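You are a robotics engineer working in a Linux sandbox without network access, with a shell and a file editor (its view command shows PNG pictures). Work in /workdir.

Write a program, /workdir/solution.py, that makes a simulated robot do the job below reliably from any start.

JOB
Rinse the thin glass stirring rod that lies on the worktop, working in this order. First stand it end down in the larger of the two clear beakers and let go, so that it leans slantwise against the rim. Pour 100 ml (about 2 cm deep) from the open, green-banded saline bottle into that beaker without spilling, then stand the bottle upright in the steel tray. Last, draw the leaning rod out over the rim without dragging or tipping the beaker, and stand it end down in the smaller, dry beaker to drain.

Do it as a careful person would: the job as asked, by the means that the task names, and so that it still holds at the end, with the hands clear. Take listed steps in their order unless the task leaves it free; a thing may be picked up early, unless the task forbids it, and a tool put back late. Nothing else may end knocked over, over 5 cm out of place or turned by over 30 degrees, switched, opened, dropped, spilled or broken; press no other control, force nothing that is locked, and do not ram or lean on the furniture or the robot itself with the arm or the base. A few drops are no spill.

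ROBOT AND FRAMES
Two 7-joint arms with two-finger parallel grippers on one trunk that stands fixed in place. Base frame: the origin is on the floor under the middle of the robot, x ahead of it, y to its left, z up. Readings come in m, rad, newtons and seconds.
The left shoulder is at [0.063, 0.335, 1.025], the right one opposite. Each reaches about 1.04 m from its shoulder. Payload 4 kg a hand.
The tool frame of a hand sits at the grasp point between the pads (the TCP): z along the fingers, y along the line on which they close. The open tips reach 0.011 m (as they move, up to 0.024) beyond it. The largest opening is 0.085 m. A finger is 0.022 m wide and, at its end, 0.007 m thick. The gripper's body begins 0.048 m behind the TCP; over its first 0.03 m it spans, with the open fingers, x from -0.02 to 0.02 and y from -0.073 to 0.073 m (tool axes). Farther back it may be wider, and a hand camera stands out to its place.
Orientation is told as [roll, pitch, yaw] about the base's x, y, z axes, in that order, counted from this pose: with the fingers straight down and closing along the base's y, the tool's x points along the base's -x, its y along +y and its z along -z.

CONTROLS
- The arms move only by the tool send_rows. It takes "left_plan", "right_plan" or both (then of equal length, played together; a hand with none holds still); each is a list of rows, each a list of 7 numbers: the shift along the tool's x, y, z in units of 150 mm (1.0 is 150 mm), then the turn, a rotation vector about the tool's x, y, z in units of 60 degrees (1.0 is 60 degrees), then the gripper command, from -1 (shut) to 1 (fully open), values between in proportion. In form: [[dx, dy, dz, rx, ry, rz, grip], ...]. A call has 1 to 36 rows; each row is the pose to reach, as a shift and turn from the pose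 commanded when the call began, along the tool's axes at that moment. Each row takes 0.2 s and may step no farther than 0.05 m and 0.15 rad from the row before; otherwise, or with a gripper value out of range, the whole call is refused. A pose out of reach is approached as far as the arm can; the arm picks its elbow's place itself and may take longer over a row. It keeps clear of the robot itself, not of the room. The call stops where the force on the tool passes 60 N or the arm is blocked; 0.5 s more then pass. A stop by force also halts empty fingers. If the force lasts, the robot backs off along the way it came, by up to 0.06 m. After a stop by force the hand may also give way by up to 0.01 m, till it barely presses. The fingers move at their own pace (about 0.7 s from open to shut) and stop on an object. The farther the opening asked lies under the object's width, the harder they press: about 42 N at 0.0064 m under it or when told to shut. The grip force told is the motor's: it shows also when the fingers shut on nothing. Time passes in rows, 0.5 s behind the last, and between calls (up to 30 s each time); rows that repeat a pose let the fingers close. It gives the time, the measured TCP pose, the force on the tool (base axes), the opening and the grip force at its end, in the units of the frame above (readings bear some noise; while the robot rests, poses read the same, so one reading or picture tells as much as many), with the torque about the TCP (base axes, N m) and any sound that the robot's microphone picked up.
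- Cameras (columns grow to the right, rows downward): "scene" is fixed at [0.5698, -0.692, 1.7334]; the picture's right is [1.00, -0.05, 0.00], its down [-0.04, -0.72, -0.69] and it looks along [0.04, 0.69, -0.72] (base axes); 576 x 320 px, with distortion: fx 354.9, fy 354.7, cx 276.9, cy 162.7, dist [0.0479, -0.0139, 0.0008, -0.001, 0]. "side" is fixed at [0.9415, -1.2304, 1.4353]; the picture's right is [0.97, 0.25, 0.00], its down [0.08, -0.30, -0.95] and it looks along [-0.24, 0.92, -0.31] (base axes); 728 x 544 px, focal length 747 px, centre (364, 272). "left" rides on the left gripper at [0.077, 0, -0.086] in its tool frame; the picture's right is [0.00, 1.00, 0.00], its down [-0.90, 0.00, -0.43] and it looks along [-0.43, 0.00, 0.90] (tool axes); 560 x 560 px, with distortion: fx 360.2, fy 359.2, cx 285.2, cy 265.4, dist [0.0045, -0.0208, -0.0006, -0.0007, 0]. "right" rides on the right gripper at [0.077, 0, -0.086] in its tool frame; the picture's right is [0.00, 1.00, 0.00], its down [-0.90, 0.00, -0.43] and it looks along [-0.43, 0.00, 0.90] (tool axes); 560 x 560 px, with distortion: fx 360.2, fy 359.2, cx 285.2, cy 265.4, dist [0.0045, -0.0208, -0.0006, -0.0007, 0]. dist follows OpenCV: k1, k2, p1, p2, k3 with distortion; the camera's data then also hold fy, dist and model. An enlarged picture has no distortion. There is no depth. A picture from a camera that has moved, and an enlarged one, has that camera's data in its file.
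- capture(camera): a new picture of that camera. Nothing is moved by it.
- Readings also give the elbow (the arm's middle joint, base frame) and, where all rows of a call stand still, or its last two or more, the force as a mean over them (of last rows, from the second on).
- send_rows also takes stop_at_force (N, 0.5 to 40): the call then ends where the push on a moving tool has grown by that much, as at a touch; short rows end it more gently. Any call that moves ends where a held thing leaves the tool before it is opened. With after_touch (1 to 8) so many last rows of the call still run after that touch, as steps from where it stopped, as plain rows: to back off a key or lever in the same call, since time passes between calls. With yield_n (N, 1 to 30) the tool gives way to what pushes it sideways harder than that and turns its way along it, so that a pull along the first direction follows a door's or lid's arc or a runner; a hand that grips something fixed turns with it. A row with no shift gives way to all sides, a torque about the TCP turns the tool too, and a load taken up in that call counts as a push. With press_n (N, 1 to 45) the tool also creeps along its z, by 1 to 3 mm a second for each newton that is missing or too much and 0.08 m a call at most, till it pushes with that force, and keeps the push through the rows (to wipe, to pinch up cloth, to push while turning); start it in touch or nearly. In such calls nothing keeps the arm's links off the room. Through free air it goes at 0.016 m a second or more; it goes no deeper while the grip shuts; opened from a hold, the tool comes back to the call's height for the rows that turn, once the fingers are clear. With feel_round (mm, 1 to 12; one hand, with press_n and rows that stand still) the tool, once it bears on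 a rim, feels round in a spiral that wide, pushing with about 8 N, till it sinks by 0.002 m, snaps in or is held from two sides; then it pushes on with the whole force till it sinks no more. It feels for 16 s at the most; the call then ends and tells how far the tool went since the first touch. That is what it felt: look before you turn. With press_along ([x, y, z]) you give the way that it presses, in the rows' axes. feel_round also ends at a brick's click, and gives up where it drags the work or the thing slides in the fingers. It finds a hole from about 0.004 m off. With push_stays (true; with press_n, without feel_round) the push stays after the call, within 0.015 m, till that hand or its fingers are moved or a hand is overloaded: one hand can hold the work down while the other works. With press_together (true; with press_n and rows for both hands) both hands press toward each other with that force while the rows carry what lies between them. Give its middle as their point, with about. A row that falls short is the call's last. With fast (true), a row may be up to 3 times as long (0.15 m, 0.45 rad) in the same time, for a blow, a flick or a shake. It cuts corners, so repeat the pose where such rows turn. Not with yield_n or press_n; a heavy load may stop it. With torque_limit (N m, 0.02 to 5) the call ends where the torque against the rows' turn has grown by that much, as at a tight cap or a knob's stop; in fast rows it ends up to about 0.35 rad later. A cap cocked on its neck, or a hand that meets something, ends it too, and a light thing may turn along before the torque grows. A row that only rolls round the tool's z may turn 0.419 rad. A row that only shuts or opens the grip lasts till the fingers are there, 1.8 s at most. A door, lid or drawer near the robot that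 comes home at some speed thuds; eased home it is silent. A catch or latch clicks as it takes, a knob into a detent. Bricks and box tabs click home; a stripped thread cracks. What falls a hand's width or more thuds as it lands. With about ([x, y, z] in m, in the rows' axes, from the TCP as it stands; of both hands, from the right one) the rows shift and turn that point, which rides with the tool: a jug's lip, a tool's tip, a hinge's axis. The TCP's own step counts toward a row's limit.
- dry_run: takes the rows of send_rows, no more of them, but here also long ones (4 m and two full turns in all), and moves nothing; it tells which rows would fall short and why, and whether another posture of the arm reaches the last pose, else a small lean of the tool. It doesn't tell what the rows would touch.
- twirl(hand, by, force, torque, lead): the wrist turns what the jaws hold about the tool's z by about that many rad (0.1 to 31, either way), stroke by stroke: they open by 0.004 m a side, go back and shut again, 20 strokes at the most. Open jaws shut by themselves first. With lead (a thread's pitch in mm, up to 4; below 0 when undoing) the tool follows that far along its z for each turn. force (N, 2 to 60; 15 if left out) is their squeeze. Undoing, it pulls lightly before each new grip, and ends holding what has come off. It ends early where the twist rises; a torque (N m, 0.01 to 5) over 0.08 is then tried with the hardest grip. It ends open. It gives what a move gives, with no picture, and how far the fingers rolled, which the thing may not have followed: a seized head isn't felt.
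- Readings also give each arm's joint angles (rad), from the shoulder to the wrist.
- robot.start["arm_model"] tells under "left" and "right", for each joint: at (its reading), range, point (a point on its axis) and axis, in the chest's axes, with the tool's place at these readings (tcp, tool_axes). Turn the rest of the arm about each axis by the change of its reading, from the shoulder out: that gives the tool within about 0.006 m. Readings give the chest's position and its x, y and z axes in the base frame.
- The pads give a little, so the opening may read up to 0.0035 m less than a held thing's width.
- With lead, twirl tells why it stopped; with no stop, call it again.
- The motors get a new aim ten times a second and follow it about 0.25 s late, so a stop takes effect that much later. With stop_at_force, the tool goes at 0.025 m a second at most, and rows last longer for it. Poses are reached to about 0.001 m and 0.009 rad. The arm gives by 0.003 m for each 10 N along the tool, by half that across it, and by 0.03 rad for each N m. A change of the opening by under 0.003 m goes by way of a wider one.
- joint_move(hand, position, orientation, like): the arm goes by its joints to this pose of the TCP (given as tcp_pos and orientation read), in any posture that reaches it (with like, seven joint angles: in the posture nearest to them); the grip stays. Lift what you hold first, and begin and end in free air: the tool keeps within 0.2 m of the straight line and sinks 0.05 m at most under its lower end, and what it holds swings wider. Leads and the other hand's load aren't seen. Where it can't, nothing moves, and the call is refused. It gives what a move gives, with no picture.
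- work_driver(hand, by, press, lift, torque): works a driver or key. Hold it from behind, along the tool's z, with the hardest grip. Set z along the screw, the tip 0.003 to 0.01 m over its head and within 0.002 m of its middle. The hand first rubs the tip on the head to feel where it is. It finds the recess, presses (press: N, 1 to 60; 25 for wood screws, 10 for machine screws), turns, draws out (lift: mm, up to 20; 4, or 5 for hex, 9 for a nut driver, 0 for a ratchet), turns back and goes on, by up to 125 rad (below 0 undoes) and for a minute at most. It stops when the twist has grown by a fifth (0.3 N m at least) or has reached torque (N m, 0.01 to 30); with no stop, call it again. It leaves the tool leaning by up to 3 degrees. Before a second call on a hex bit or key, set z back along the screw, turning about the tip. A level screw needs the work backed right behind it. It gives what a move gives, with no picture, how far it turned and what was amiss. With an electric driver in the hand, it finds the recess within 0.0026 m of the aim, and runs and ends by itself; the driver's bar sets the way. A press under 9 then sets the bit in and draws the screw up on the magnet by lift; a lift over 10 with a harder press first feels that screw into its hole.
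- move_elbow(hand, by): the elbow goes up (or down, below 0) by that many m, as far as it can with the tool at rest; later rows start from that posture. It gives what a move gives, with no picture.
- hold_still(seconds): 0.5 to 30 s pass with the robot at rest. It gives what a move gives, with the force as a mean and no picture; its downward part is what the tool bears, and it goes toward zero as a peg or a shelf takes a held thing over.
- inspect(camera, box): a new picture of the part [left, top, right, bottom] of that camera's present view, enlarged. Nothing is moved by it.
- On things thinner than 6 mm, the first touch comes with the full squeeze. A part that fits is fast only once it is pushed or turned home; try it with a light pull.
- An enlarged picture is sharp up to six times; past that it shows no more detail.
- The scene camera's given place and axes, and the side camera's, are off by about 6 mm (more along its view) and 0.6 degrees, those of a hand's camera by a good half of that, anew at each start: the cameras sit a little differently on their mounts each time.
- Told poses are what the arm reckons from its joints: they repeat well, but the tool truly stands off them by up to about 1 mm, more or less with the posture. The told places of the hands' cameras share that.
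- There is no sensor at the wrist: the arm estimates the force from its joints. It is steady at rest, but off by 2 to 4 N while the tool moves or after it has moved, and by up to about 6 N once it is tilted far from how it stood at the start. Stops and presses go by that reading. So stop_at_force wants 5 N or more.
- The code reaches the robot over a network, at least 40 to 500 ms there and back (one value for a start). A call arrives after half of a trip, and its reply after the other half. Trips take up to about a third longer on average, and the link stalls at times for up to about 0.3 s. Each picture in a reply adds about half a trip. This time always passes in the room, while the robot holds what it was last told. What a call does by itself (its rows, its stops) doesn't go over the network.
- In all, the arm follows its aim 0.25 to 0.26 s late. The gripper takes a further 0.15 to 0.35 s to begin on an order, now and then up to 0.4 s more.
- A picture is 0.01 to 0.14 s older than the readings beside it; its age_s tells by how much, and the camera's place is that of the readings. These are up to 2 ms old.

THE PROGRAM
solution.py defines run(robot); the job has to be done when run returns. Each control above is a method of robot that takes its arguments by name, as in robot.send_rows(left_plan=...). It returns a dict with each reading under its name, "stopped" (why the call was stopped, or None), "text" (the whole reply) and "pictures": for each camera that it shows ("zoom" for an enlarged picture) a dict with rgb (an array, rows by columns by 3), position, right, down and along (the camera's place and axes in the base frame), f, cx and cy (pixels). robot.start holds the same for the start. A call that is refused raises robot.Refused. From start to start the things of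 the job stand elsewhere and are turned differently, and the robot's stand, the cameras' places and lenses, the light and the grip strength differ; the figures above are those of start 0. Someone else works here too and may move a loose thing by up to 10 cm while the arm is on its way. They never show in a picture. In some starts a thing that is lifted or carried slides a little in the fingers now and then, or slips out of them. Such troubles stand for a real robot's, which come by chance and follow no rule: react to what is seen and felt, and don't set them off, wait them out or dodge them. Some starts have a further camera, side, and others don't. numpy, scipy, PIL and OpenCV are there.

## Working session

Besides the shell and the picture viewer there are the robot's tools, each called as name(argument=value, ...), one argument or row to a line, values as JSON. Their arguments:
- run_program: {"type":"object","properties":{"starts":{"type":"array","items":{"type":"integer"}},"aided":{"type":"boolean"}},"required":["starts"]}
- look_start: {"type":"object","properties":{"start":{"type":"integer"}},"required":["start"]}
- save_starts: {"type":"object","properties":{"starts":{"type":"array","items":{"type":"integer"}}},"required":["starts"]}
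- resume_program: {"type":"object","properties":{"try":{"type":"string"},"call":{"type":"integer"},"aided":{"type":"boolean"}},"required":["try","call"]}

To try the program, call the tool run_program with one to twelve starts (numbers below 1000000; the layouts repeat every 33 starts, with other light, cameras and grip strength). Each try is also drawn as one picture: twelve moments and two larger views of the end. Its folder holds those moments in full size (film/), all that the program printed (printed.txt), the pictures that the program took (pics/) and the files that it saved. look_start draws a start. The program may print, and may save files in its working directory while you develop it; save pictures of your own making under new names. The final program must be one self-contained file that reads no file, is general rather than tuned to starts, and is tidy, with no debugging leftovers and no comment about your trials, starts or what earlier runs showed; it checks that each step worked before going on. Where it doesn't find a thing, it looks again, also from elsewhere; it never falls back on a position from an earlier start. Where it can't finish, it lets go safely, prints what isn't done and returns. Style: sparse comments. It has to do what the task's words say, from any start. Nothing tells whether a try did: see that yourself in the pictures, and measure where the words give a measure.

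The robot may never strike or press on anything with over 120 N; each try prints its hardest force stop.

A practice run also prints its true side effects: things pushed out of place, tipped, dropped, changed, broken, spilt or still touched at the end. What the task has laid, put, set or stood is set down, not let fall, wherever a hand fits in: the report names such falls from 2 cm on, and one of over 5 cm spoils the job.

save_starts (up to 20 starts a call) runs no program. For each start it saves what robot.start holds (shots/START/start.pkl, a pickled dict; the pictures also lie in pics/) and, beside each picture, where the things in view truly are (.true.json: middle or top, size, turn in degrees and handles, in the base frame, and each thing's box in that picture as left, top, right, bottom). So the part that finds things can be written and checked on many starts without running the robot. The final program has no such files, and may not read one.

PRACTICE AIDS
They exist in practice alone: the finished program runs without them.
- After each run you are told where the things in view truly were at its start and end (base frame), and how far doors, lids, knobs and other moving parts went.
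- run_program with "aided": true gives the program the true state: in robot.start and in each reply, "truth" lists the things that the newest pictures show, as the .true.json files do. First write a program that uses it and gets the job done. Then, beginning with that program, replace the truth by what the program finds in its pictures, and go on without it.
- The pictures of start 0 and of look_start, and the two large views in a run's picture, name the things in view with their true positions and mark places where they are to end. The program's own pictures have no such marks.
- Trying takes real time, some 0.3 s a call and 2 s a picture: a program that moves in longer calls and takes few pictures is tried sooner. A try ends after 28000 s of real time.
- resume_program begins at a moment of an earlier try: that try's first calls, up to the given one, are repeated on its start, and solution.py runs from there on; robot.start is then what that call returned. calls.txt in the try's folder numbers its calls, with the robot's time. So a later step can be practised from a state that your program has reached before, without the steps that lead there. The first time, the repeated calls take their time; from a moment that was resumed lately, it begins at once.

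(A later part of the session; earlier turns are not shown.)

run_program(
  starts=[200,203,206,209,212,215,218,221,224,227,230,232],
  aided=true,
)

```text
start 200: the program ran to its end; ended at 301 s after 156 calls; force stops 0; side effects: none; picture: runs/017_start200/film.png
truly, at the start (base frame, m): glass stirring rod middle [0.7, -0.13, 0.873], turned 180.0 degrees; waste beaker middle [0.735, 0.123, 0.927], turned -68.0 degrees; saline bottle middle [0.666, 0.248, 0.941], turned 153.0 degrees; spare steel tray top [0.837, -0.318, 0.873], turned 98.0 degrees; lab beaker middle [0.856, 0.19, 0.917], turned -13.0 degrees
truly, at the end (base frame, m): glass stirring rod middle [0.876, 0.173, 0.959], turned 36.0 degrees; waste beaker middle [0.735, 0.123, 0.927], turned -68.0 degrees; saline bottle middle [0.837, -0.316, 0.945], turned 163.0 degrees; spare steel tray top [0.837, -0.318, 0.873], turned 98.0 degrees; lab beaker middle [0.856, 0.19, 0.917], turned -13.0 degrees; water dispenser pump middle [0.837, 0.31, 1.075], slid to -0.0 (shut 0.0, open 0.024); water dispenser bottle middle [0.85, 0.31, 0.958], turned 180.0 degrees; measuring cylinder middle [1.07, 0.2, 0.995], turned 180.0 degrees; bottle cap middle [0.97, 0.13, 0.878], turned 180.0 degrees; funnel middle [1.05, 0.0, 0.932], turned 180.0 degrees
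truly, parts that move: water dispenser pump slides from 0 (shut) to 24 (open) mm: -0 at the start, -0 to -0 on the way, -0 at the end; right checking bench door turns from 0 (shut) to 108 (open) degrees: 0 at the start, 0 to 0 on the way, 0 at the end; dial turns from 0 (shut) to 355 (open) degrees: 0 at the start, 0 to 0 on the way, 0 at the end
In the beaker: 53 ml
In the beaker: 93 ml
In the beaker: 96 ml
Done

start 203: the program ran to its end; ended at 319 s after 156 calls; force stops 0; side effects: none; picture: runs/017_start203/film.png
truly, at the start (base frame, m): glass stirring rod middle [0.65, -0.18, 0.873], turned 180.0 degrees; waste beaker middle [0.603, 0.018, 0.927], turned -1.0 degrees; saline bottle middle [0.617, 0.313, 0.941], turned 36.0 degrees; spare steel tray top [0.753, -0.296, 0.873], turned -86.0 degrees; lab beaker middle [0.836, 0.106, 0.917], turned -16.0 degrees
truly, at the end (base frame, m): glass stirring rod middle [0.852, 0.085, 0.96], turned 22.0 degrees; waste beaker middle [0.603, 0.018, 0.927], turned -1.0 degrees; saline bottle middle [0.754, -0.295, 0.945], turned -15.0 degrees; spare steel tray top [0.753, -0.296, 0.873], turned -86.0 degrees; lab beaker middle [0.836, 0.106, 0.917], turned -16.0 degrees; water dispenser pump middle [0.787, 0.26, 1.075], slid to -0.0 (shut 0.0, open 0.024); water dispenser bottle middle [0.8, 0.26, 0.958], turned 180.0 degrees; bottle cap middle [0.92, 0.08, 0.878], turned 180.0 degrees; measuring cylinder middle [1.02, 0.15, 0.995], turned 180.0 degrees; funnel middle [1.0, -0.05, 0.932], turned 180.0 degrees; rubber stamp middle [1.02, -0.22, 0.909], turned 180.0 degrees
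truly, parts that move: water dispenser pump slides from 0 (shut) to 24 (open) mm: -0 at the start, -0 to -0 on the way, -0 at the end; right checking bench door turns from 0 (shut) to 108 (open) degrees: 0 at the start, 0 to 0 on the way, 0 at the end; dial turns from 0 (shut) to 355 (open) degrees: 0 at the start, 0 to 0 on the way, 0 at the end
In the beaker: 52 ml
In the beaker: 86 ml
In the beaker: 96 ml
Done

start 206: the program ran to its end; ended at 363 s after 169 calls; force stops 0; side effects: none; picture: runs/017_start206/film.png
truly, at the start (base frame, m): glass stirring rod middle [0.65, -0.13, 0.873], turned 180.0 degrees; waste beaker middle [0.651, 0.059, 0.927], turned -3.0 degrees; saline bottle middle [0.623, 0.16, 0.941], turned -130.0 degrees; spare steel tray top [0.85, -0.172, 0.873], turned -90.0 degrees; lab beaker middle [0.819, 0.083, 0.917], turned 102.0 degrees
truly, at the end (base frame, m): glass stirring rod middle [0.821, 0.109, 0.959], turned -5.0 degrees; waste beaker middle [0.651, 0.059, 0.927], turned -3.0 degrees; saline bottle middle [0.847, -0.171, 0.945], turned -92.0 degrees; spare steel tray top [0.85, -0.172, 0.873], turned -90.0 degrees; lab beaker middle [0.819, 0.083, 0.917], turned 102.0 degrees; water dispenser pump middle [0.787, 0.31, 1.075], slid to -0.0 (shut 0.0, open 0.024); water dispenser bottle middle [0.8, 0.31, 0.958], turned 180.0 degrees; bottle cap middle [0.92, 0.13, 0.878], turned 180.0 degrees; measuring cylinder middle [1.02, 0.2, 0.995], turned 180.0 degrees; funnel middle [1.0, 0.0, 0.932], turned 180.0 degrees
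truly, parts that move: water dispenser pump slides from 0 (shut) to 24 (open) mm: -0 at the start, -0 to -0 on the way, -0 at the end; right checking bench door turns from 0 (shut) to 108 (open) degrees: 0 at the start, 0 to 0 on the way, 0 at the end
In the beaker: 49 ml
In the beaker: 92 ml
In the beaker: 92 ml
In the beaker: 105 ml
Done

start 209: the program ran to its end; ended at 342 s after 155 calls; force stops 0; side effects: none; picture: runs/017_start209/film.png
truly, at the start (base frame, m): glass stirring rod middle [0.7, -0.18, 0.873], turned 180.0 degrees; waste beaker middle [0.686, 0.008, 0.927], turned 127.0 degrees; saline bottle middle [0.717, 0.327, 0.941], turned 41.0 degrees; spare steel tray top [0.878, -0.195, 0.873], turned 179.0 degrees; lab beaker middle [0.87, 0.107, 0.917], turned -82.0 degrees
truly, at the end (base frame, m): glass stirring rod middle [0.883, 0.085, 0.96], turned -11.0 degrees; waste beaker middle [0.686, 0.008, 0.927], turned 127.0 degrees; saline bottle middle [0.878, -0.195, 0.945], turned 36.0 degrees; spare steel tray top [0.878, -0.195, 0.873], turned 179.0 degrees; lab beaker middle [0.87, 0.107, 0.917], turned -82.0 degrees; water dispenser pump middle [0.837, 0.26, 1.075], slid to -0.0 (shut 0.0, open 0.024); water dispenser bottle middle [0.85, 0.26, 0.958], turned 180.0 degrees; bottle cap middle [0.97, 0.08, 0.878], turned 180.0 degrees; measuring cylinder middle [1.07, 0.15, 0.995], turned 180.0 degrees; funnel middle [1.05, -0.05, 0.932], turned 180.0 degrees; spare steel tray middle [0.878, -0.195, 0.879], turned 179.0 degrees
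truly, parts that move: water dispenser pump slides from 0 (shut) to 24 (open) mm: -0 at the start, -0 to -0 on the way, -0 at the end; right checking bench door turns from 0 (shut) to 108 (open) degrees: 0 at the start, 0 to 0 on the way, 0 at the end
In the beaker: 61 ml
In the beaker: 93 ml
In the beaker: 99 ml
Done

start 212: the program ran to its end; ended at 288 s after 153 calls; force stops 0; side effects: none; picture: runs/017_start212/film.png
truly, at the start (base frame, m): glass stirring rod middle [0.65, -0.18, 0.873], turned 180.0 degrees; waste beaker middle [0.64, 0.011, 0.927], turned 76.0 degrees; saline bottle middle [0.675, 0.269, 0.941], turned -20.0 degrees; spare steel tray top [0.746, -0.313, 0.873], turned -86.0 degrees; lab beaker middle [0.832, 0.113, 0.917], turned -171.0 degrees
truly, at the end (base frame, m): glass stirring rod middle [0.845, 0.093, 0.959], turned 20.0 degrees; waste beaker middle [0.64, 0.011, 0.927], turned 77.0 degrees; saline bottle middle [0.747, -0.315, 0.945], turned -72.0 degrees; spare steel tray top [0.746, -0.313, 0.873], turned -86.0 degrees; lab beaker middle [0.832, 0.113, 0.917], turned -171.0 degrees; water dispenser pump middle [0.787, 0.26, 1.075], slid to -0.0 (shut 0.0, open 0.024); water dispenser bottle middle [0.8, 0.26, 0.958], turned 180.0 degrees; bottle cap middle [0.92, 0.08, 0.878], turned 180.0 degrees; measuring cylinder middle [1.02, 0.15, 0.995], turned 180.0 degrees; funnel middle [1.0, -0.05, 0.932], turned 180.0 degrees
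truly, parts that move: water dispenser pump slides from 0 (shut) to 24 (open) mm: -0 at the start, -0 to -0 on the way, -0 at the end; right checking bench door turns from 0 (shut) to 108 (open) degrees: 0 at the start, 0 to 0 on the way, 0 at the end; dial turns from 0 (shut) to 355 (open) degrees: 0 at the start, 0 to 0 on the way, 0 at the end
In the beaker: 49 ml
In the beaker: 101 ml
Done

start 215: the program ran to its end; ended at 339 s after 156 calls; force stops 0; side effects: none; picture: runs/017_start215/film.png
truly, at the start (base frame, m): glass stirring rod middle [0.7, -0.13, 0.873], turned 180.0 degrees; waste beaker middle [0.815, -0.01, 0.927], turned 11.0 degrees; saline bottle middle [0.644, 0.277, 0.941], turned 104.0 degrees; spare steel tray top [0.844, -0.196, 0.873], turned 96.0 degrees; lab beaker middle [0.849, 0.127, 0.917], turned 123.0 degrees
truly, at the end (base frame, m): glass stirring rod middle [0.843, 0.153, 0.96], turned 18.0 degrees; waste beaker middle [0.815, -0.01, 0.927], turned 11.0 degrees; saline bottle middle [0.857, -0.193, 0.945], turned 98.0 degrees; spare steel tray top [0.844, -0.196, 0.873], turned 96.0 degrees; lab beaker middle [0.849, 0.127, 0.917], turned 123.0 degrees; water dispenser pump middle [0.837, 0.31, 1.075], slid to -0.0 (shut 0.0, open 0.024); water dispenser bottle middle [0.85, 0.31, 0.958], turned 180.0 degrees; bottle cap middle [0.97, 0.13, 0.878], turned 180.0 degrees; measuring cylinder middle [1.07, 0.2, 0.995], turned 180.0 degrees; funnel middle [1.05, 0.0, 0.932], turned 180.0 degrees
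truly, parts that move: water dispenser pump slides from 0 (shut) to 24 (open) mm: -0 at the start, -0 to -0 on the way, -0 at the end; right checking bench door turns from 0 (shut) to 108 (open) degrees: 0 at the start, 0 to 0 on the way, 0 at the end
In the beaker: 57 ml
In the beaker: 89 ml
In the beaker: 98 ml
Done

start 218: the program ran to its end; ended at 291 s after 144 calls; force stops 0; side effects: none; picture: runs/017_start218/film.png
truly, at the start (base frame, m): glass stirring rod middle [0.65, -0.13, 0.873], turned 180.0 degrees; waste beaker middle [0.825, 0.028, 0.927], turned -117.0 degrees; saline bottle middle [0.621, 0.333, 0.941], turned -75.0 degrees; spare steel tray top [0.85, -0.172, 0.873], turned -90.0 degrees; lab beaker middle [0.902, 0.209, 0.917], turned -92.0 degrees
truly, at the end (base frame, m): glass stirring rod middle [0.908, 0.184, 0.96], turned 51.0 degrees; waste beaker middle [0.825, 0.027, 0.927], turned -117.0 degrees; saline bottle middle [0.849, -0.171, 0.945], turned -84.0 degrees; spare steel tray top [0.85, -0.172, 0.873], turned -90.0 degrees; lab beaker middle [0.902, 0.209, 0.917], turned -92.0 degrees; water dispenser pump middle [0.787, 0.31, 1.075], slid to -0.0 (shut 0.0, open 0.024); measuring cylinder middle [1.02, 0.2, 0.995], turned 180.0 degrees; water dispenser bottle middle [0.8, 0.31, 0.958], turned 180.0 degrees; bottle cap middle [0.92, 0.13, 0.878], turned 180.0 degrees; funnel middle [1.0, 0.0, 0.932], turned 180.0 degrees; spare steel tray middle [0.85, -0.172, 0.879], turned -90.0 degrees
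truly, parts that move: water dispenser pump slides from 0 (shut) to 24 (open) mm: -0 at the start, -0 to -0 on the way, -0 at the end; right checking bench door turns from 0 (shut) to 108 (open) degrees: 0 at the start, 0 to 0 on the way, 0 at the end
In the beaker: 48 ml
In the beaker: 94 ml
Done

start 221: the program ran to its end; ended at 313 s after 167 calls; force stops 0; side effects: none; picture: runs/017_start221/film.png
truly, at the start (base frame, m): glass stirring rod middle [0.7, -0.18, 0.873], turned 180.0 degrees; waste beaker middle [0.741, 0.001, 0.927], turned 7.0 degrees; saline bottle middle [0.672, 0.257, 0.941], turned 13.0 degrees; spare steel tray top [0.833, -0.2, 0.873], turned -170.0 degrees; lab beaker middle [0.84, 0.125, 0.917], turned -132.0 degrees
truly, at the end (base frame, m): glass stirring rod middle [0.851, 0.102, 0.96], turned -8.0 degrees; waste beaker middle [0.741, 0.001, 0.927], turned 7.0 degrees; saline bottle middle [0.834, -0.201, 0.945], turned 34.0 degrees; spare steel tray top [0.833, -0.2, 0.873], turned -170.0 degrees; lab beaker middle [0.84, 0.125, 0.917], turned -132.0 degrees; water dispenser pump middle [0.837, 0.26, 1.075], slid to -0.0 (shut 0.0, open 0.024); water dispenser bottle middle [0.85, 0.26, 0.958], turned 180.0 degrees; bottle cap middle [0.97, 0.08, 0.878], turned 180.0 degrees; measuring cylinder middle [1.07, 0.15, 0.995], turned 180.0 degrees; funnel middle [1.05, -0.05, 0.932], turned 180.0 degrees; spare steel tray middle [0.833, -0.2, 0.879], turned -170.0 degrees
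truly, parts that move: water dispenser pump slides from 0 (shut) to 24 (open) mm: -0 at the start, -0 to -0 on the way, -0 at the end; right checking bench door turns from 0 (shut) to 108 (open) degrees: 0 at the start, 0 to 0 on the way, 0 at the end
Could not pour the saline: the right arm stopped: stopped in row 8 (right hand): the held thing left the tool; the commanded pose is now the measured one
In the beaker: 48 ml
In the beaker: 97 ml
Done

start 224: the program ran to its end; ended at 363 s after 157 calls; force stops 0; side effects: none; picture: runs/017_start224/film.png
truly, at the start (base frame, m): glass stirring rod middle [0.65, -0.13, 0.873], turned 180.0 degrees; waste beaker middle [0.588, 0.117, 0.927], turned 15.0 degrees; saline bottle middle [0.64, 0.227, 0.941], turned -46.0 degrees; spare steel tray top [0.85, -0.172, 0.873], turned -90.0 degrees; lab beaker middle [0.815, 0.18, 0.917], turned -25.0 degrees
truly, at the end (base frame, m): glass stirring rod middle [0.832, 0.159, 0.959], turned -1.0 degrees; waste beaker middle [0.588, 0.117, 0.927], turned 15.0 degrees; saline bottle middle [0.848, -0.15, 0.945], turned -13.0 degrees; spare steel tray top [0.85, -0.172, 0.873], turned -90.0 degrees; lab beaker middle [0.815, 0.18, 0.917], turned -25.0 degrees; water dispenser pump middle [0.787, 0.31, 1.075], slid to -0.0 (shut 0.0, open 0.024); water dispenser bottle middle [0.8, 0.31, 0.958], turned 180.0 degrees; measuring cylinder middle [1.02, 0.2, 0.995], turned 180.0 degrees; bottle cap middle [0.92, 0.13, 0.878], turned 180.0 degrees; funnel middle [1.0, 0.0, 0.932], turned 180.0 degrees
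truly, parts that move: water dispenser pump slides from 0 (shut) to 24 (open) mm: -0 at the start, -0 to -0 on the way, -0 at the end; right checking bench door turns from 0 (shut) to 108 (open) degrees: 0 at the start, 0 to 0 on the way, 0 at the end
In the beaker: 61 ml
In the beaker: 89 ml
In the beaker: 99 ml
Done

start 227: the program ran to its end; ended at 315 s after 156 calls; force stops 0; side effects: none; picture: runs/017_start227/film.png
truly, at the start (base frame, m): glass stirring rod middle [0.65, -0.23, 0.873], turned 180.0 degrees; waste beaker middle [0.746, -0.084, 0.927], turned 174.0 degrees; saline bottle middle [0.641, -0.026, 0.941], turned 125.0 degrees; spare steel tray top [0.81, -0.25, 0.873], turned -88.0 degrees; lab beaker middle [0.803, 0.025, 0.917], turned 17.0 degrees; batch card middle [0.62, -0.43, 0.87], turned -92.0 degrees
truly, at the end (base frame, m): glass stirring rod middle [0.818, 0.005, 0.96], turned -28.0 degrees; waste beaker middle [0.746, -0.084, 0.927], turned 174.0 degrees; saline bottle middle [0.813, -0.248, 0.945], turned 175.0 degrees; spare steel tray top [0.81, -0.25, 0.873], turned -88.0 degrees; lab beaker middle [0.803, 0.025, 0.917], turned 17.0 degrees; water dispenser pump middle [0.787, 0.21, 1.075], slid to -0.0 (shut 0.0, open 0.024); water dispenser bottle middle [0.8, 0.21, 0.958], turned 180.0 degrees; bottle cap middle [0.92, 0.03, 0.878], turned -180.0 degrees; measuring cylinder middle [1.02, 0.1, 0.995], turned -180.0 degrees; funnel middle [1.0, -0.1, 0.932], turned 180.0 degrees; spare steel tray middle [0.81, -0.25, 0.879], turned -88.0 degrees
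truly, parts that move: water dispenser pump slides from 0 (shut) to 24 (open) mm: -0 at the start, -0 to -0 on the way, -0 at the end; right checking bench door turns from 0 (shut) to 108 (open) degrees: 0 at the start, 0 to 0 on the way, 0 at the end
In the beaker: 59 ml
In the beaker: 84 ml
In the beaker: 105 ml
Done

start 230: the program ran to its end; ended at 338 s after 170 calls; force stops 0; side effects: none; picture: runs/017_start230/film.png
truly, at the start (base frame, m): glass stirring rod middle [0.65, -0.18, 0.873], turned 180.0 degrees; waste beaker middle [0.743, -0.021, 0.927], turned -137.0 degrees; saline bottle middle [0.709, 0.112, 0.941], turned -164.0 degrees; spare steel tray top [0.821, -0.207, 0.873], turned -175.0 degrees; lab beaker middle [0.836, 0.142, 0.917], turned -18.0 degrees
truly, at the end (base frame, m): glass stirring rod middle [0.856, 0.124, 0.959], turned 16.0 degrees; waste beaker middle [0.744, -0.021, 0.927], turned -136.0 degrees; saline bottle middle [0.821, -0.204, 0.945], turned -145.0 degrees; spare steel tray top [0.821, -0.207, 0.873], turned -175.0 degrees; lab beaker middle [0.836, 0.142, 0.917], turned -18.0 degrees; water dispenser pump middle [0.787, 0.26, 1.075], slid to -0.0 (shut 0.0, open 0.024); water dispenser bottle middle [0.8, 0.26, 0.958], turned 180.0 degrees; measuring cylinder middle [1.02, 0.15, 0.995], turned 180.0 degrees; bottle cap middle [0.92, 0.08, 0.878], turned 180.0 degrees; funnel middle [1.0, -0.05, 0.932], turned 180.0 degrees; spare steel tray middle [0.821, -0.207, 0.879], turned -175.0 degrees
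truly, parts that move: water dispenser pump slides from 0 (shut) to 24 (open) mm: -0 at the start, -0 to -0 on the way, -0 at the end; right checking bench door turns from 0 (shut) to 108 (open) degrees: 0 at the start, 0 to 0 on the way, 0 at the end
In the beaker: 58 ml
In the beaker: 90 ml
In the beaker: 98 ml
Could not stand the bottle in the tray: the tray was not seen
Done

start 232: the program ran to its end; ended at 307 s after 156 calls; force stops 0; side effects: none; picture: runs/017_start232/film.png
truly, at the start (base frame, m): glass stirring rod middle [0.65, -0.13, 0.873], turned 180.0 degrees; waste beaker middle [0.663, 0.051, 0.927], turned 155.0 degrees; saline bottle middle [0.73, 0.182, 0.941], turned 17.0 degrees; spare steel tray top [0.85, -0.172, 0.873], turned -90.0 degrees; lab beaker middle [0.822, 0.17, 0.917], turned 180.0 degrees
truly, at the end (base frame, m): glass stirring rod middle [0.833, 0.148, 0.959], turned -13.0 degrees; waste beaker middle [0.664, 0.05, 0.927], turned 154.0 degrees; saline bottle middle [0.849, -0.172, 0.945], turned 16.0 degrees; spare steel tray top [0.85, -0.172, 0.873], turned -90.0 degrees; lab beaker middle [0.822, 0.17, 0.917], turned 180.0 degrees; water dispenser pump middle [0.787, 0.31, 1.075], slid to -0.0 (shut 0.0, open 0.024); water dispenser bottle middle [0.8, 0.31, 0.958], turned 180.0 degrees; bottle cap middle [0.92, 0.13, 0.878], turned 180.0 degrees; measuring cylinder middle [1.02, 0.2, 0.995], turned 180.0 degrees; funnel middle [1.0, 0.0, 0.932], turned 180.0 degrees; spare steel tray middle [0.85, -0.172, 0.879], turned -90.0 degrees
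truly, parts that move: water dispenser pump slides from 0 (shut) to 24 (open) mm: -0 at the start, -0 to -0 on the way, -0 at the end; right checking bench door turns from 0 (shut) to 108 (open) degrees: 0 at the start, 0 to 0 on the way, 0 at the end
In the beaker: 57 ml
In the beaker: 92 ml
In the beaker: 97 ml
Done
```

```bash
cd /workdir; cat /tmp/tplan.txt; python ev.py '017_*' | cut -c1-330; sed -n '/98 ml/,/park_bottle.let_go/p' runs/017_start230/trace.txt | grep "sight tray\|PRINT\|send_rows\|joint_move\|MOVED tray" | cut -c1-140
```

```text
20 6 FAIL drain 6 [('small', array([0.02, 0.08, 0.  ]))] {large: ([0.82, 0.03]), small: ([0.92, 0.29]), bottle: ([ 0.85, -0.17]), tray: ([ 0.85, -0.17]), rod: ([0.81, 0.06])}
017_start200 53 ml | 93 ml | 96 ml | Done
017_start203 52 ml | 86 ml | 96 ml | #112 SLIDE bottle [-4.  1.  2.] | #119 SLIDE bottle [-5.  0.  1.] | Done
017_start206 49 ml | 92 ml | 92 ml | 105 ml | Done
017_start209 61 ml | 93 ml | 99 ml | Done
017_start212 49 ml | 101 ml | Done
017_start215 57 ml | 89 ml | 98 ml | Done
017_start218 48 ml | 94 ml | Done
017_start221 #66 stopped in row 8 (right hand): the held thing left the tool; the comma | !!pour the saline: the right arm stopped: stopped in row 8 (right hand): the held thing left the tool; the commanded pose is now the measured one | 48 ml | 97 ml | Done
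017_start224 61 ml | 89 ml | 99 ml | Done
017_start227 59 ml | 84 ml | 105 ml | Done
017_start230 58 ml | 90 ml | 98 ml | !!stand the bottle in the tray: the tray was not seen | Done
017_start232 57 ml | 92 ml | 97 ml | Done
PRINT In the beaker: 98 ml
108 t241 send_rows right pour [0.6444, 0.0326, 1.0864] w 0.0592 F [0.6, -0.5, -4.2]  
      sight tray 0.002 [0.   0.2  0.27] (array([ 0.82 , -0.202,  0.869]), 6.5) 0.4s
      sight tray 0.13 [0.   0.19 0.32] (array([ 0.819, -0.2  ,  0.869]), 8.0) 0.7s
112 t248 joint_move left park_bottle.carry_to [0.4716, 0.1465, 1.2424] w 0.0853 F [1.6, -1.5, 0.7]  
      sight tray 0.002 [ 0.   -0.11  0.25] (array([ 0.82 , -0.202,  0.869]), 6.5) 0.4s
      sight tray 0.13 [-0.02 -0.23  0.31] (array([ 0.819, -0.198,  0.869]), 8.0) 0.7s
116 t254 joint_move left park_bottle.carry_to [0.5936, 0.2782, 1.2407] w 0.0853 F [1.0, -1.7, -0.5]  
      sight tray 0.002 [0.   0.18 0.25] (array([ 0.819, -0.202,  0.869]), 8.0) 0.5s
      sight tray 0.13 [0.   0.17 0.31] (array([ 0.819, -0.2  ,  0.869]), 8.0) 0.7s
120 t261 joint_move left park_bottle.carry_to [0.4622, 0.4094, 1.3916] w 0.0853 F [1.5, -0.4, -0.5]  
PRINT Could not stand the bottle in the tray: the tray was not seen
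122 t266 send_rows right recover [0.6445, -0.2736, 1.0852] w 0.0592 F [-0.5, 0.9, -2.8]  
      sight tray 0.002 [-0.14  0.83  0.54] (array([ 0.821, -0.203,  0.869]), 2.5) 0.4s
      sight tray 0.13 [-0.13  0.83  0.68] (array([ 0.821, -0.203,  0.869]), 2.5) 0.7s
126 t274 send_rows right park_bottle.carry_to [0.8159, -0.2057, 0.9855] w 0.0592 F [0.4, -0.4, -2.6]  
      sight tray 0.002 [-0.14  0.61  0.33] (array([ 0.82 , -0.203,  0.869]), 4.5) 0.3s
      sight tray 0.13 [-0.15  0.6   0.67] (array([ 0.823, -0.193,  0.869]), 2.5) 0.6s
131 t278 send_rows right park_bottle.carry_to [0.8192, -0.2065, 0.9841] w 0.0592 F [-0.2, 1.1, -2.8]  
132 t279 send_rows right park_bottle [0.818, -0.2058, 0.9647] w 0.0592 F [-0.1, 0.6, -3.0]  
133 t284 send_rows right park_bottle [0.8184, -0.2056, 0.946] w 0.0592 F [-0.9, 0.8, -0.9] stopped in row 19 (right hand): the force on the 
134 t286 send_rows right park_bottle.let_go [0.8184, -0.2056, 0.9459] w 0.0853 F [-0.3, 0.3, -1.6]  
```

View /workdir/runs/017_start221/film.png

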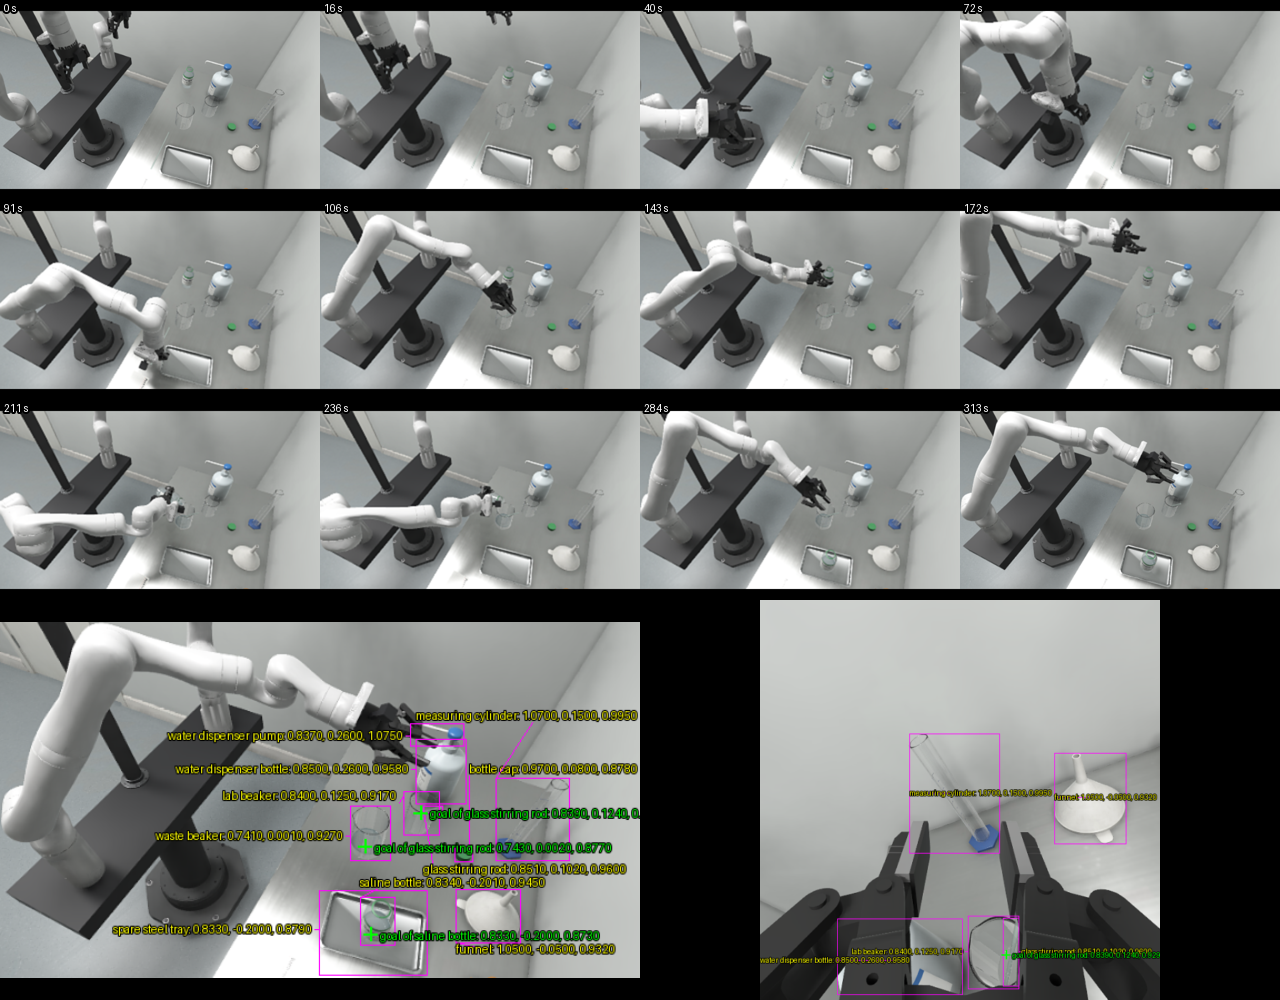

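```bash
cd /workdir && tail -n 30 /tmp/tplan.txt; cat build.sh; wc -l src/*.py
```

```text
20 6 FAIL drain 6 [('small', array([0.02, 0.08, 0.  ]))] {large: ([0.82, 0.03]), small: ([0.92, 0.29]), bottle: ([ 0.85, -0.17]), tray: ([ 0.85, -0.17]), rod: ([0.81, 0.06])}
3 6 FAIL drain 6 [('small', array([0.01, 0.1 , 0.  ]))] {large: ([ 0.85, -0.03]), small: ([0.94, 0.26]), bottle: ([ 0.79, -0.19]), tray: ([ 0.79, -0.19]), rod: ([ 0.82, -0.01])}
#!/bin/sh
cd /workdir; cat src/[a-f]_*.py > solution.py; [ -n "$1" ] && cat src/x_dbg.py >> solution.py; [ "$1" = fault ] && cat src/x_fault.py >> solution.py; python -c "import solution" && wc -l solution.py
  190 src/a_base.py
  153 src/b_arm.py
   43 src/c_view.py
  129 src/c_wfind.py
  150 src/c_xfit.py
  302 src/d_plan.py
  185 src/e_bench.py
  339 src/f_job.py
   63 src/x_aided.py
   66 src/x_dbg.py
   49 src/x_fault.py
   29 src/x_survey.py
 1698 total
```

```bash
cd /workdir && cat src/a_base.py src/b_arm.py src/c_view.py
```

```text
"""Rinse a glass rod: lean it in the large beaker, pour saline, park the bottle, drain the rod."""
from collections import namedtuple
from contextlib import closing, suppress
from functools import cache
from itertools import product

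import cv2
import numpy as np
from scipy import ndimage
from scipy.optimize import least_squares
from scipy.spatial.transform import Rotation

Beaker = namedtuple("Beaker", "radius height")
BEAKERS = {"large": Beaker(0.0405, 0.1140), "small": Beaker(0.0345, 0.0940)}
BEAKER_WALL, BEAKER_FLOOR, BORE_RADIUS = 0.0025, 0.003, 0.039
ROD_LENGTH, ROD_RADIUS = 0.200, 0.003
BOTTLE_HEIGHT, BOTTLE_RADIUS, NECK_RADIUS = 0.143, 0.030, 0.016
BOTTLE_PROFILE = [0, 0.098, 0.127, BOTTLE_HEIGHT], [BOTTLE_RADIUS] * 2 + [NECK_RADIUS] * 2
COLLAR_HEIGHT, COLLAR_RADIUS = 0.127, 0.0174
TRAY_HALF, TRAY_HEIGHT, TRAY_FLOOR = np.array([0.105, 0.065]), 0.018, 0.003
BOTTLE_ML, DOSE_ML = 250.0, 100.0
TITLES = {"large": "large beaker", "small": "small beaker", "bottle": "bottle", "tray": "tray", "rod": "rod"}

FULL_OPENING, TIP_REACH = 0.085, 0.024
ROD_GRIP_INSET, BOTTLE_GRIP_HEIGHT = 0.028, 0.072
TRAVEL_HEIGHT = 0.31
X, Y, UP = np.eye(3)


class Trouble(Exception):
    """A step did not work out."""


class Unseen(Trouble):
    """No picture showed what was looked for."""


class PoorGrip(Trouble):
    """The step cannot be done with the thing held as it is."""


# ---------------------------------------------------------------- geometry

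def norm(v):
    return np.linalg.norm(v, axis=-1)


def unit(v):
    return v / norm(v)[..., None]


def heading(degrees):
    a = np.radians(degrees)
    return np.stack([np.cos(a), np.sin(a), np.zeros_like(a)], -1)


def turn(vector):
    vector = np.asarray(vector, float)
    return Rotation.from_rotvec(vector.reshape(-1, 3)).as_matrix().reshape(vector.shape + (3,))


def turn_vector(matrix):
    return Rotation.from_matrix(matrix.reshape(-1, 3, 3)).as_rotvec().reshape(matrix.shape[:-1])


def angle_between(a, b):
    return np.degrees(np.arccos(np.clip(unit(a) @ unit(b), -1, 1)))


def frame(axes, origin):
    pose = np.eye(4)
    pose[:3, :3], pose[:3, 3] = axes, origin
    return pose


def axes_from(z, x_hint):
    y = unit(np.cross(z, x_hint))
    return np.column_stack([np.cross(y, z), y, z])


def aim(azimuth, dip, roll=0):
    """Tool axes with the fingers toward the azimuth, dipped, and the camera on top."""
    dip, ahead = np.radians(dip), heading(azimuth)
    axes = axes_from(np.cos(dip) * ahead - np.sin(dip) * UP, np.sin(dip) * ahead + np.cos(dip) * UP)
    return axes @ turn(np.radians(roll) * UP)


def shifted(pose, by):
    return frame(pose[:3, :3], pose[:3, 3] + by)


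def backed(pose, distance):
    return shifted(pose, -distance * pose[:3, 2])


def raised_to(pose, z):
    return shifted(pose, max(z - pose[2, 3], 0) * UP)


def apply(pose, points):
    return points @ np.swapaxes(pose[..., :3, :3], -1, -2) + pose[..., None, :3, 3]


def difference(a, b):
    """Shift and turn from pose a to pose b, along the axes of a."""
    relative = np.linalg.inv(a) @ b
    return relative[..., :3, 3], turn_vector(relative[..., :3, :3])


def densify(paths, step, angle):
    """Subdivide key poses [..., keys, 4, 4] into short straight steps."""
    paths = np.asarray(paths)
    out = [paths[..., 0, :, :]]
    for k in range(paths.shape[-3] - 1):
        a = paths[..., k, :, :]
        shift, spin = difference(a, paths[..., k + 1, :, :])
        count = int(max(norm(shift).max() / step, norm(spin).max() / angle)) + 1
        for t in np.arange(1, count + 1) / count:
            part = np.zeros_like(a)
            part[..., :3, :3], part[..., :3, 3], part[..., 3, 3] = turn(spin * t), shift * t, 1
            out.append(a @ part)
    return np.stack(out, -3)


# ---------------------------------------------------------------- shapes

def hand_balls(opening):
    """The gripper and wrist as balls (x, y, z, radius) in the tool frame."""
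    half, tip = opening / 2, TIP_REACH - 0.013 * (opening / FULL_OPENING) ** 2
    balls = [(0, 0, -0.075, 0.027), (-0.033, 0, -0.09, 0.026), (-0.033, 0, -0.11, 0.026),
             (0.083, 0, -0.097, 0.025), (0, 0, -0.31, 0.06)]
    balls += [(0, 0, -z, 0.047) for z in (0.125, 0.16, 0.2, 0.24, 0.275)]
    for s in (-1, 1):
        balls += [(x, s * (half + r - 0.001), tip - z, r)
                  for x in (-0.006, 0.006) for z, r in ((0.005, 0.005), (0.018, 0.007))]
        balls += [(0, s * (half + 0.011), tip - 0.05, 0.021),
                  (0, s * (0.028 + 0.55 * half), -0.06, 0.024),
                  (0, s * 0.045, -0.085, 0.025), (0.06, s * 0.025, -0.14, 0.028)]
    return np.array(balls)


def rod_balls(rod):
    """A rod's pose has its origin at the foot and z toward the top."""
    along = np.linspace(0, ROD_LENGTH, 11)
    return np.c_[apply(rod, np.outer(along, UP)), np.full(len(along), ROD_RADIUS)]


def bottle_balls(bottle):
    """A bottle's pose has its origin under the base and z toward the mouth."""
    balls = np.array([(0, 0, z, 0.032) for z in (0.03, 0.05, 0.07, 0.09)] + [(0, 0, 0.13, 0.021)]
                     + [(*(0.022 * heading(a))[:2], 0.008, 0.012) for a in range(0, 360, 45)])
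    return np.c_[apply(bottle, balls[:, :3]), balls[:, 3]]


def box_distance(*excess):
    excess = np.stack(np.broadcast_arrays(*excess), -1)
    return norm(np.maximum(excess, 0)) + np.minimum(excess.max(-1), 0)


def cylinder(foot, radius, height):
    """Obstacles are functions that give the signed distance of points."""
    return lambda p: box_distance(norm(p[..., :2] - foot[:2]) - radius,
                                  np.abs(p[..., 2] - foot[2] - height / 2) - height / 2)


def slab(pose, half, height):
    def distance(p):
        local = (p - pose[:3, 3]) @ pose[:3, :3]
        return box_distance(np.abs(local[..., 0]) - half[0], np.abs(local[..., 1]) - half[1],
                            local[..., 2] - height)
    return distance


def capsule(a, b, radius):
    def distance(p):
        t = np.clip((p - a) @ (b - a) / ((b - a) @ (b - a)), 0, 1)
        return norm(p - a - t[..., None] * (b - a)) - radius
    return distance


def clearance(poses, balls, obstacles):
    """Smallest gap along each path [..., steps, 4, 4] of balls that ride on the tool."""
    centres = apply(poses.astype(np.float32), balls[:, :3].astype(np.float32))
    return np.min([(o(centres) - balls[:, 3]).min((-1, -2)) for o in obstacles], 0)


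def gap_cost(gap, least=0.004, ample=0.035):
    return np.where(gap < least, np.inf, 4 * np.clip((ample - gap) / (ample - least), 0, 1) ** 2)


# ---------------------------------------------------------------- arms

class Arm:
    """Kinematics and motion of one arm; `readings` is shared by both arms."""

    def __init__(self, robot, name, readings):
        self.robot, self.name, self.readings = robot, name, readings
        self.side = 1 if name == "left" else -1
        self.opening = FULL_OPENING
        model = readings["arm_model"][name]
        chest = frame(np.transpose(readings["chest axes"]), readings["chest position"])
        self.zero, self.limits = np.array(model["at"]), np.transpose(model["range"])
        self.points = apply(chest, np.array(model["point"]))
        self.axes = unit(np.array(model["axis"]) @ chest[:3, :3].T)
        self.tool = chest @ frame(np.transpose(model["tool_axes"]), model["tcp"])
        self.shoulder = self.points[1]
        self.span = norm(self.points[3] - self.points[1]) + norm(self.points[5] - self.points[3])
        self.hand_length = norm(self.tool[:3, 3] - self.points[5])

    @property
    def pose(self):
        axes = Rotation.from_euler("xyz", self.readings[self.name + "_orientation"]).as_matrix()
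        return frame(axes * [-1, 1, -1], self.readings[self.name + "_tcp_pos"])

    @property
    def joints(self):
        return np.array(self.readings[self.name + "_joint angles"])

    @property
    def width(self):
        return self.readings[self.name + "_grip_width"]

    def forward(self, q):
        """Tool poses, joint places and joint axes for a batch of postures."""
        moved = np.tile(np.eye(4), (len(q), 1, 1))
        turns = turn((q - self.zero)[..., None] * self.axes)
        points, axes = np.empty((2, len(q), 7, 3))
        for i in range(7):
            points[:, i] = moved[:, :3, :3] @ self.points[i] + moved[:, :3, 3]
            axes[:, i] = moved[:, :3, :3] @ self.axes[i]
            moved[:, :3, :3] = moved[:, :3, :3] @ turns[:, i]
            moved[:, :3, 3] = points[:, i] - moved[:, :3, :3] @ self.points[i]
        return moved @ self.tool, points, axes

    def solve(self, q, goals, rounds, free=np.ones(7)):
        for _ in range(rounds):
            tool, points, axes = self.forward(q)
            error = np.c_[goals[:, :3, 3] - tool[:, :3, 3],
                          turn_vector(goals[:, :3, :3] @ tool[:, :3, :3].transpose(0, 2, 1))]
            columns = np.concatenate([np.cross(axes, tool[:, None, :3, 3] - points), axes], -1)
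            columns = columns * free[:, None]
            normal = columns.transpose(0, 2, 1) @ columns + 1e-4 * np.eye(6)
            step = (columns @ np.linalg.solve(normal, error[..., None]))[..., 0]
            q = q + step / np.maximum(1, np.abs(step).max(1, keepdims=True) / 0.5)
        return q

    def postures(self, goals):
        """Elbow-up postures [goals, 6, 7]: three swivels, each with the wrist either way round."""
        count = len(goals)
        goals = np.repeat(goals, 3, 0)
        wrist = self.wrist(goals)
        q = np.tile([[0, 0.6, swivel, 1.4, 0, 0, 0] for swivel in (0, -0.5, 0.5)], (count, 1))
        for _ in range(15):
            _, points, axes = self.forward(q)
            columns = np.cross(axes, points[:, 5:6] - points)[:, [0, 1, 3]]
            normal = columns.transpose(0, 2, 1) @ columns + 1e-3 * np.eye(3)
            step = columns @ np.linalg.solve(normal, (wrist - points[:, 5])[..., None])
            q[:, [0, 1, 3]] += np.clip(step[..., 0], -0.3, 0.3)
        tool, _, axes = self.forward(q)
        local = np.stack([np.cross(axes[:, 5], axes[:, 4]), axes[:, 5], axes[:, 4]], 1)
        rest = local @ goals[:, :3, :3] @ (local @ tool[:, :3, :3]).transpose(0, 2, 1)
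        q[:, 4] = np.arctan2(rest[:, 1, 2], rest[:, 0, 2])
        q[:, 5] = np.arccos(np.clip(rest[:, 2, 2], -1, 1))
        q[:, 6] = np.arctan2(rest[:, 2, 1], -rest[:, 2, 0])
        flipped = q * [1, 1, 1, 1, 1, -1, 1] - np.sign(q) * [0, 0, 0, 0, np.pi, 0, np.pi]
        return np.stack([q, flipped], 1).reshape(count, 6, 7)

    def wrist(self, poses):
        return poses[..., :3, 3] - self.hand_length * poses[..., :3, 2]

    def reach_cost(self, paths):
        reach = norm(self.wrist(paths) - self.shoulder)
        return gap_cost(np.minimum(self.span - reach, reach - 0.25).min(-1), 0.008, 0.05)

    def rehearse(self, q, paths, obstacles):
        """Follow the paths from the postures; gives a cost for each, and the end postures."""
        poses = densify(paths, 0.03, 0.1)
        margin, gap = np.full((2, len(q)), np.inf)
        miss, jump = np.zeros((2, len(q)))
        for k in range(poses.shape[1]):
            before, q = q, self.solve(q, poses[:, k], 2)
            tool, points, _ = self.forward(q)
            forearm = np.linspace(points[:, 3], points[:, 5], 6)
            gap = np.min([gap] + [o(forearm).min(0) - 0.055 for o in obstacles], 0)
            margin = np.minimum(margin, np.minimum(q - self.limits[0], self.limits[1] - q).min(1))
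            miss = np.maximum(miss, np.abs(tool - poses[:, k]).max((1, 2)))
            jump = np.maximum(jump, np.abs(q - before).max(1))
        cost = gap_cost(margin, 0.03, 0.6) + gap_cost(gap, 0.01, 0.06) + 3 * np.maximum(jump - 0.25, 0)
        return np.where(miss < 0.005, cost, np.inf), q

    def as_obstacles(self):
        tool, points, _ = (a[0] for a in self.forward(self.joints[None]))
        return [capsule(points[1], points[3], 0.07), capsule(points[3], points[5], 0.07),
                capsule(points[5], backed(tool, 0.05)[:3, 3], 0.1)]

    def call(self, control, **arguments):
        try:
            reply = getattr(self.robot, control)(**arguments)
        except self.robot.Refused as refusal:
            raise Trouble(f"{control} was refused: {refusal}") from refusal
        self.readings.update(reply)
        return reply

    def send(self, shifts, spins, **options):
        grip = np.full(len(shifts), 2 * self.opening / FULL_OPENING - 1)
        rows = np.c_[shifts / 0.15, spins / np.radians(60), grip].tolist()
        return self.call("send_rows", **{self.name + "_plan": rows}, **options)["stopped"]

    def move(self, *keys, step=0.03, angle=0.1):
        poses = densify([self.pose, *keys], step, angle)[1:]
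        for part in np.array_split(poses, -(-len(poses) // 36)):
            stopped = self.send(*difference(self.pose, part))
            if stopped:
                raise Trouble(f"the {self.name} arm stopped: {stopped}")
            shift, spin = difference(self.pose, part[-1])
            if norm(shift) > 0.01 or norm(spin) > 0.04:
                raise Trouble(f"the {self.name} arm fell short of its aim")

    def lower_to_touch(self, depth, force=6.0):
        poses = densify([self.pose, shifted(self.pose, -depth * UP)], max(0.0015, depth / 35), 1)
        return bool(self.send(*difference(self.pose, poses[1:]), stop_at_force=force))

    def grip(self, opening):
        self.opening = opening
        self.send(*np.zeros((2, 3, 3)))

    def wait(self, seconds):
        self.call("hold_still", seconds=seconds)

    def swing(self, pose, posture=None):
        """Go by the joints; only for poses high above the worktop."""
        if posture is None:
            options = self.postures(pose[None])[0, :2]
            outside = ((options < self.limits[0] + 0.1) | (options > self.limits[1] - 0.1)).any(1)
            posture = options[np.argmin(norm(options - self.joints) + 100 * outside)]
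        if np.abs(posture - self.joints).max() > 0.02:
            orientation = Rotation.from_matrix(pose[:3, :3] * [-1, 1, -1]).as_euler("xyz")
            stopped = self.call("joint_move", hand=self.name, position=pose[:3, 3].tolist(),
                                orientation=orientation.tolist(), like=posture.tolist())["stopped"]
            if stopped:
                raise Trouble(f"the {self.name} arm stopped: {stopped}")


# ---------------------------------------------------------------- pictures

class View:
    """One picture; `tweaks` holds the mounting error of each camera as far as it is known."""

    def __init__(self, camera, picture, tweaks):
        self.camera, self.tweaks = camera, tweaks
        self.told = frame(np.transpose([picture[k] for k in ("right", "down", "along")]), picture["position"])
        self.focal = np.array([picture["f"], picture.get("fy", picture["f"])])
        self.centre = np.array([picture["cx"], picture["cy"]])
        self.distortion = picture.get("dist", np.zeros(5))
        self.size = np.array(picture["rgb"].shape[1::-1])
        rgb = picture["rgb"].astype(np.float32) + 1
        grey = rgb.mean(-1)
        gain = np.median((grey[..., None] / rgb)[(grey > 50) & (grey < 235) | (grey == grey.max())], 0)
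        red, green, blue = np.minimum(rgb * gain, 256 * gain.min()).transpose(2, 0, 1)
        self.channels = {"dark": -np.log(grey + 20), "green": green - (red + blue) / 2, "blue": blue - red}

    @property
    def pose(self):
        tweak = self.tweaks[self.camera]
        return self.told @ frame(turn(tweak[3:]), tweak[:3])

    def project(self, points, pose=None):
        pose = self.pose if pose is None else pose
        local = (points - pose[:3, 3]) @ pose[:3, :3]
        depth = np.maximum(local[..., 2], norm(local[..., :2]) / 1.5)
        x, y = local[..., 0] / depth, local[..., 1] / depth
        k1, k2, p1, p2, k3 = self.distortion
        r = x * x + y * y
        stretch = 1 + r * (k1 + r * (k2 + r * k3)) + 2 * (p1 * y + p2 * x)
        return np.stack([x * stretch + p2 * r, y * stretch + p1 * r], -1) * self.focal + self.centre

    def pixel_size(self, points):
        return np.maximum((points - self.told[:3, 3]) @ self.told[:3, 2], 0.02) / self.focal[0]

    def sample(self, channel, points, blur):
        """The channel at the points, smoothed over `blur` metres; NaN outside the picture."""
        sigma = np.clip(blur / np.median(self.pixel_size(points.reshape(-1, 3)[::7])), 0.3, 6)
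        image = cv2.GaussianBlur(self.channels[channel], (0, 0), sigma)
        places = np.moveaxis(self.project(points)[..., ::-1] - 0.5, -1, 0)
        return ndimage.map_coordinates(image, places, order=1, cval=np.nan)
```

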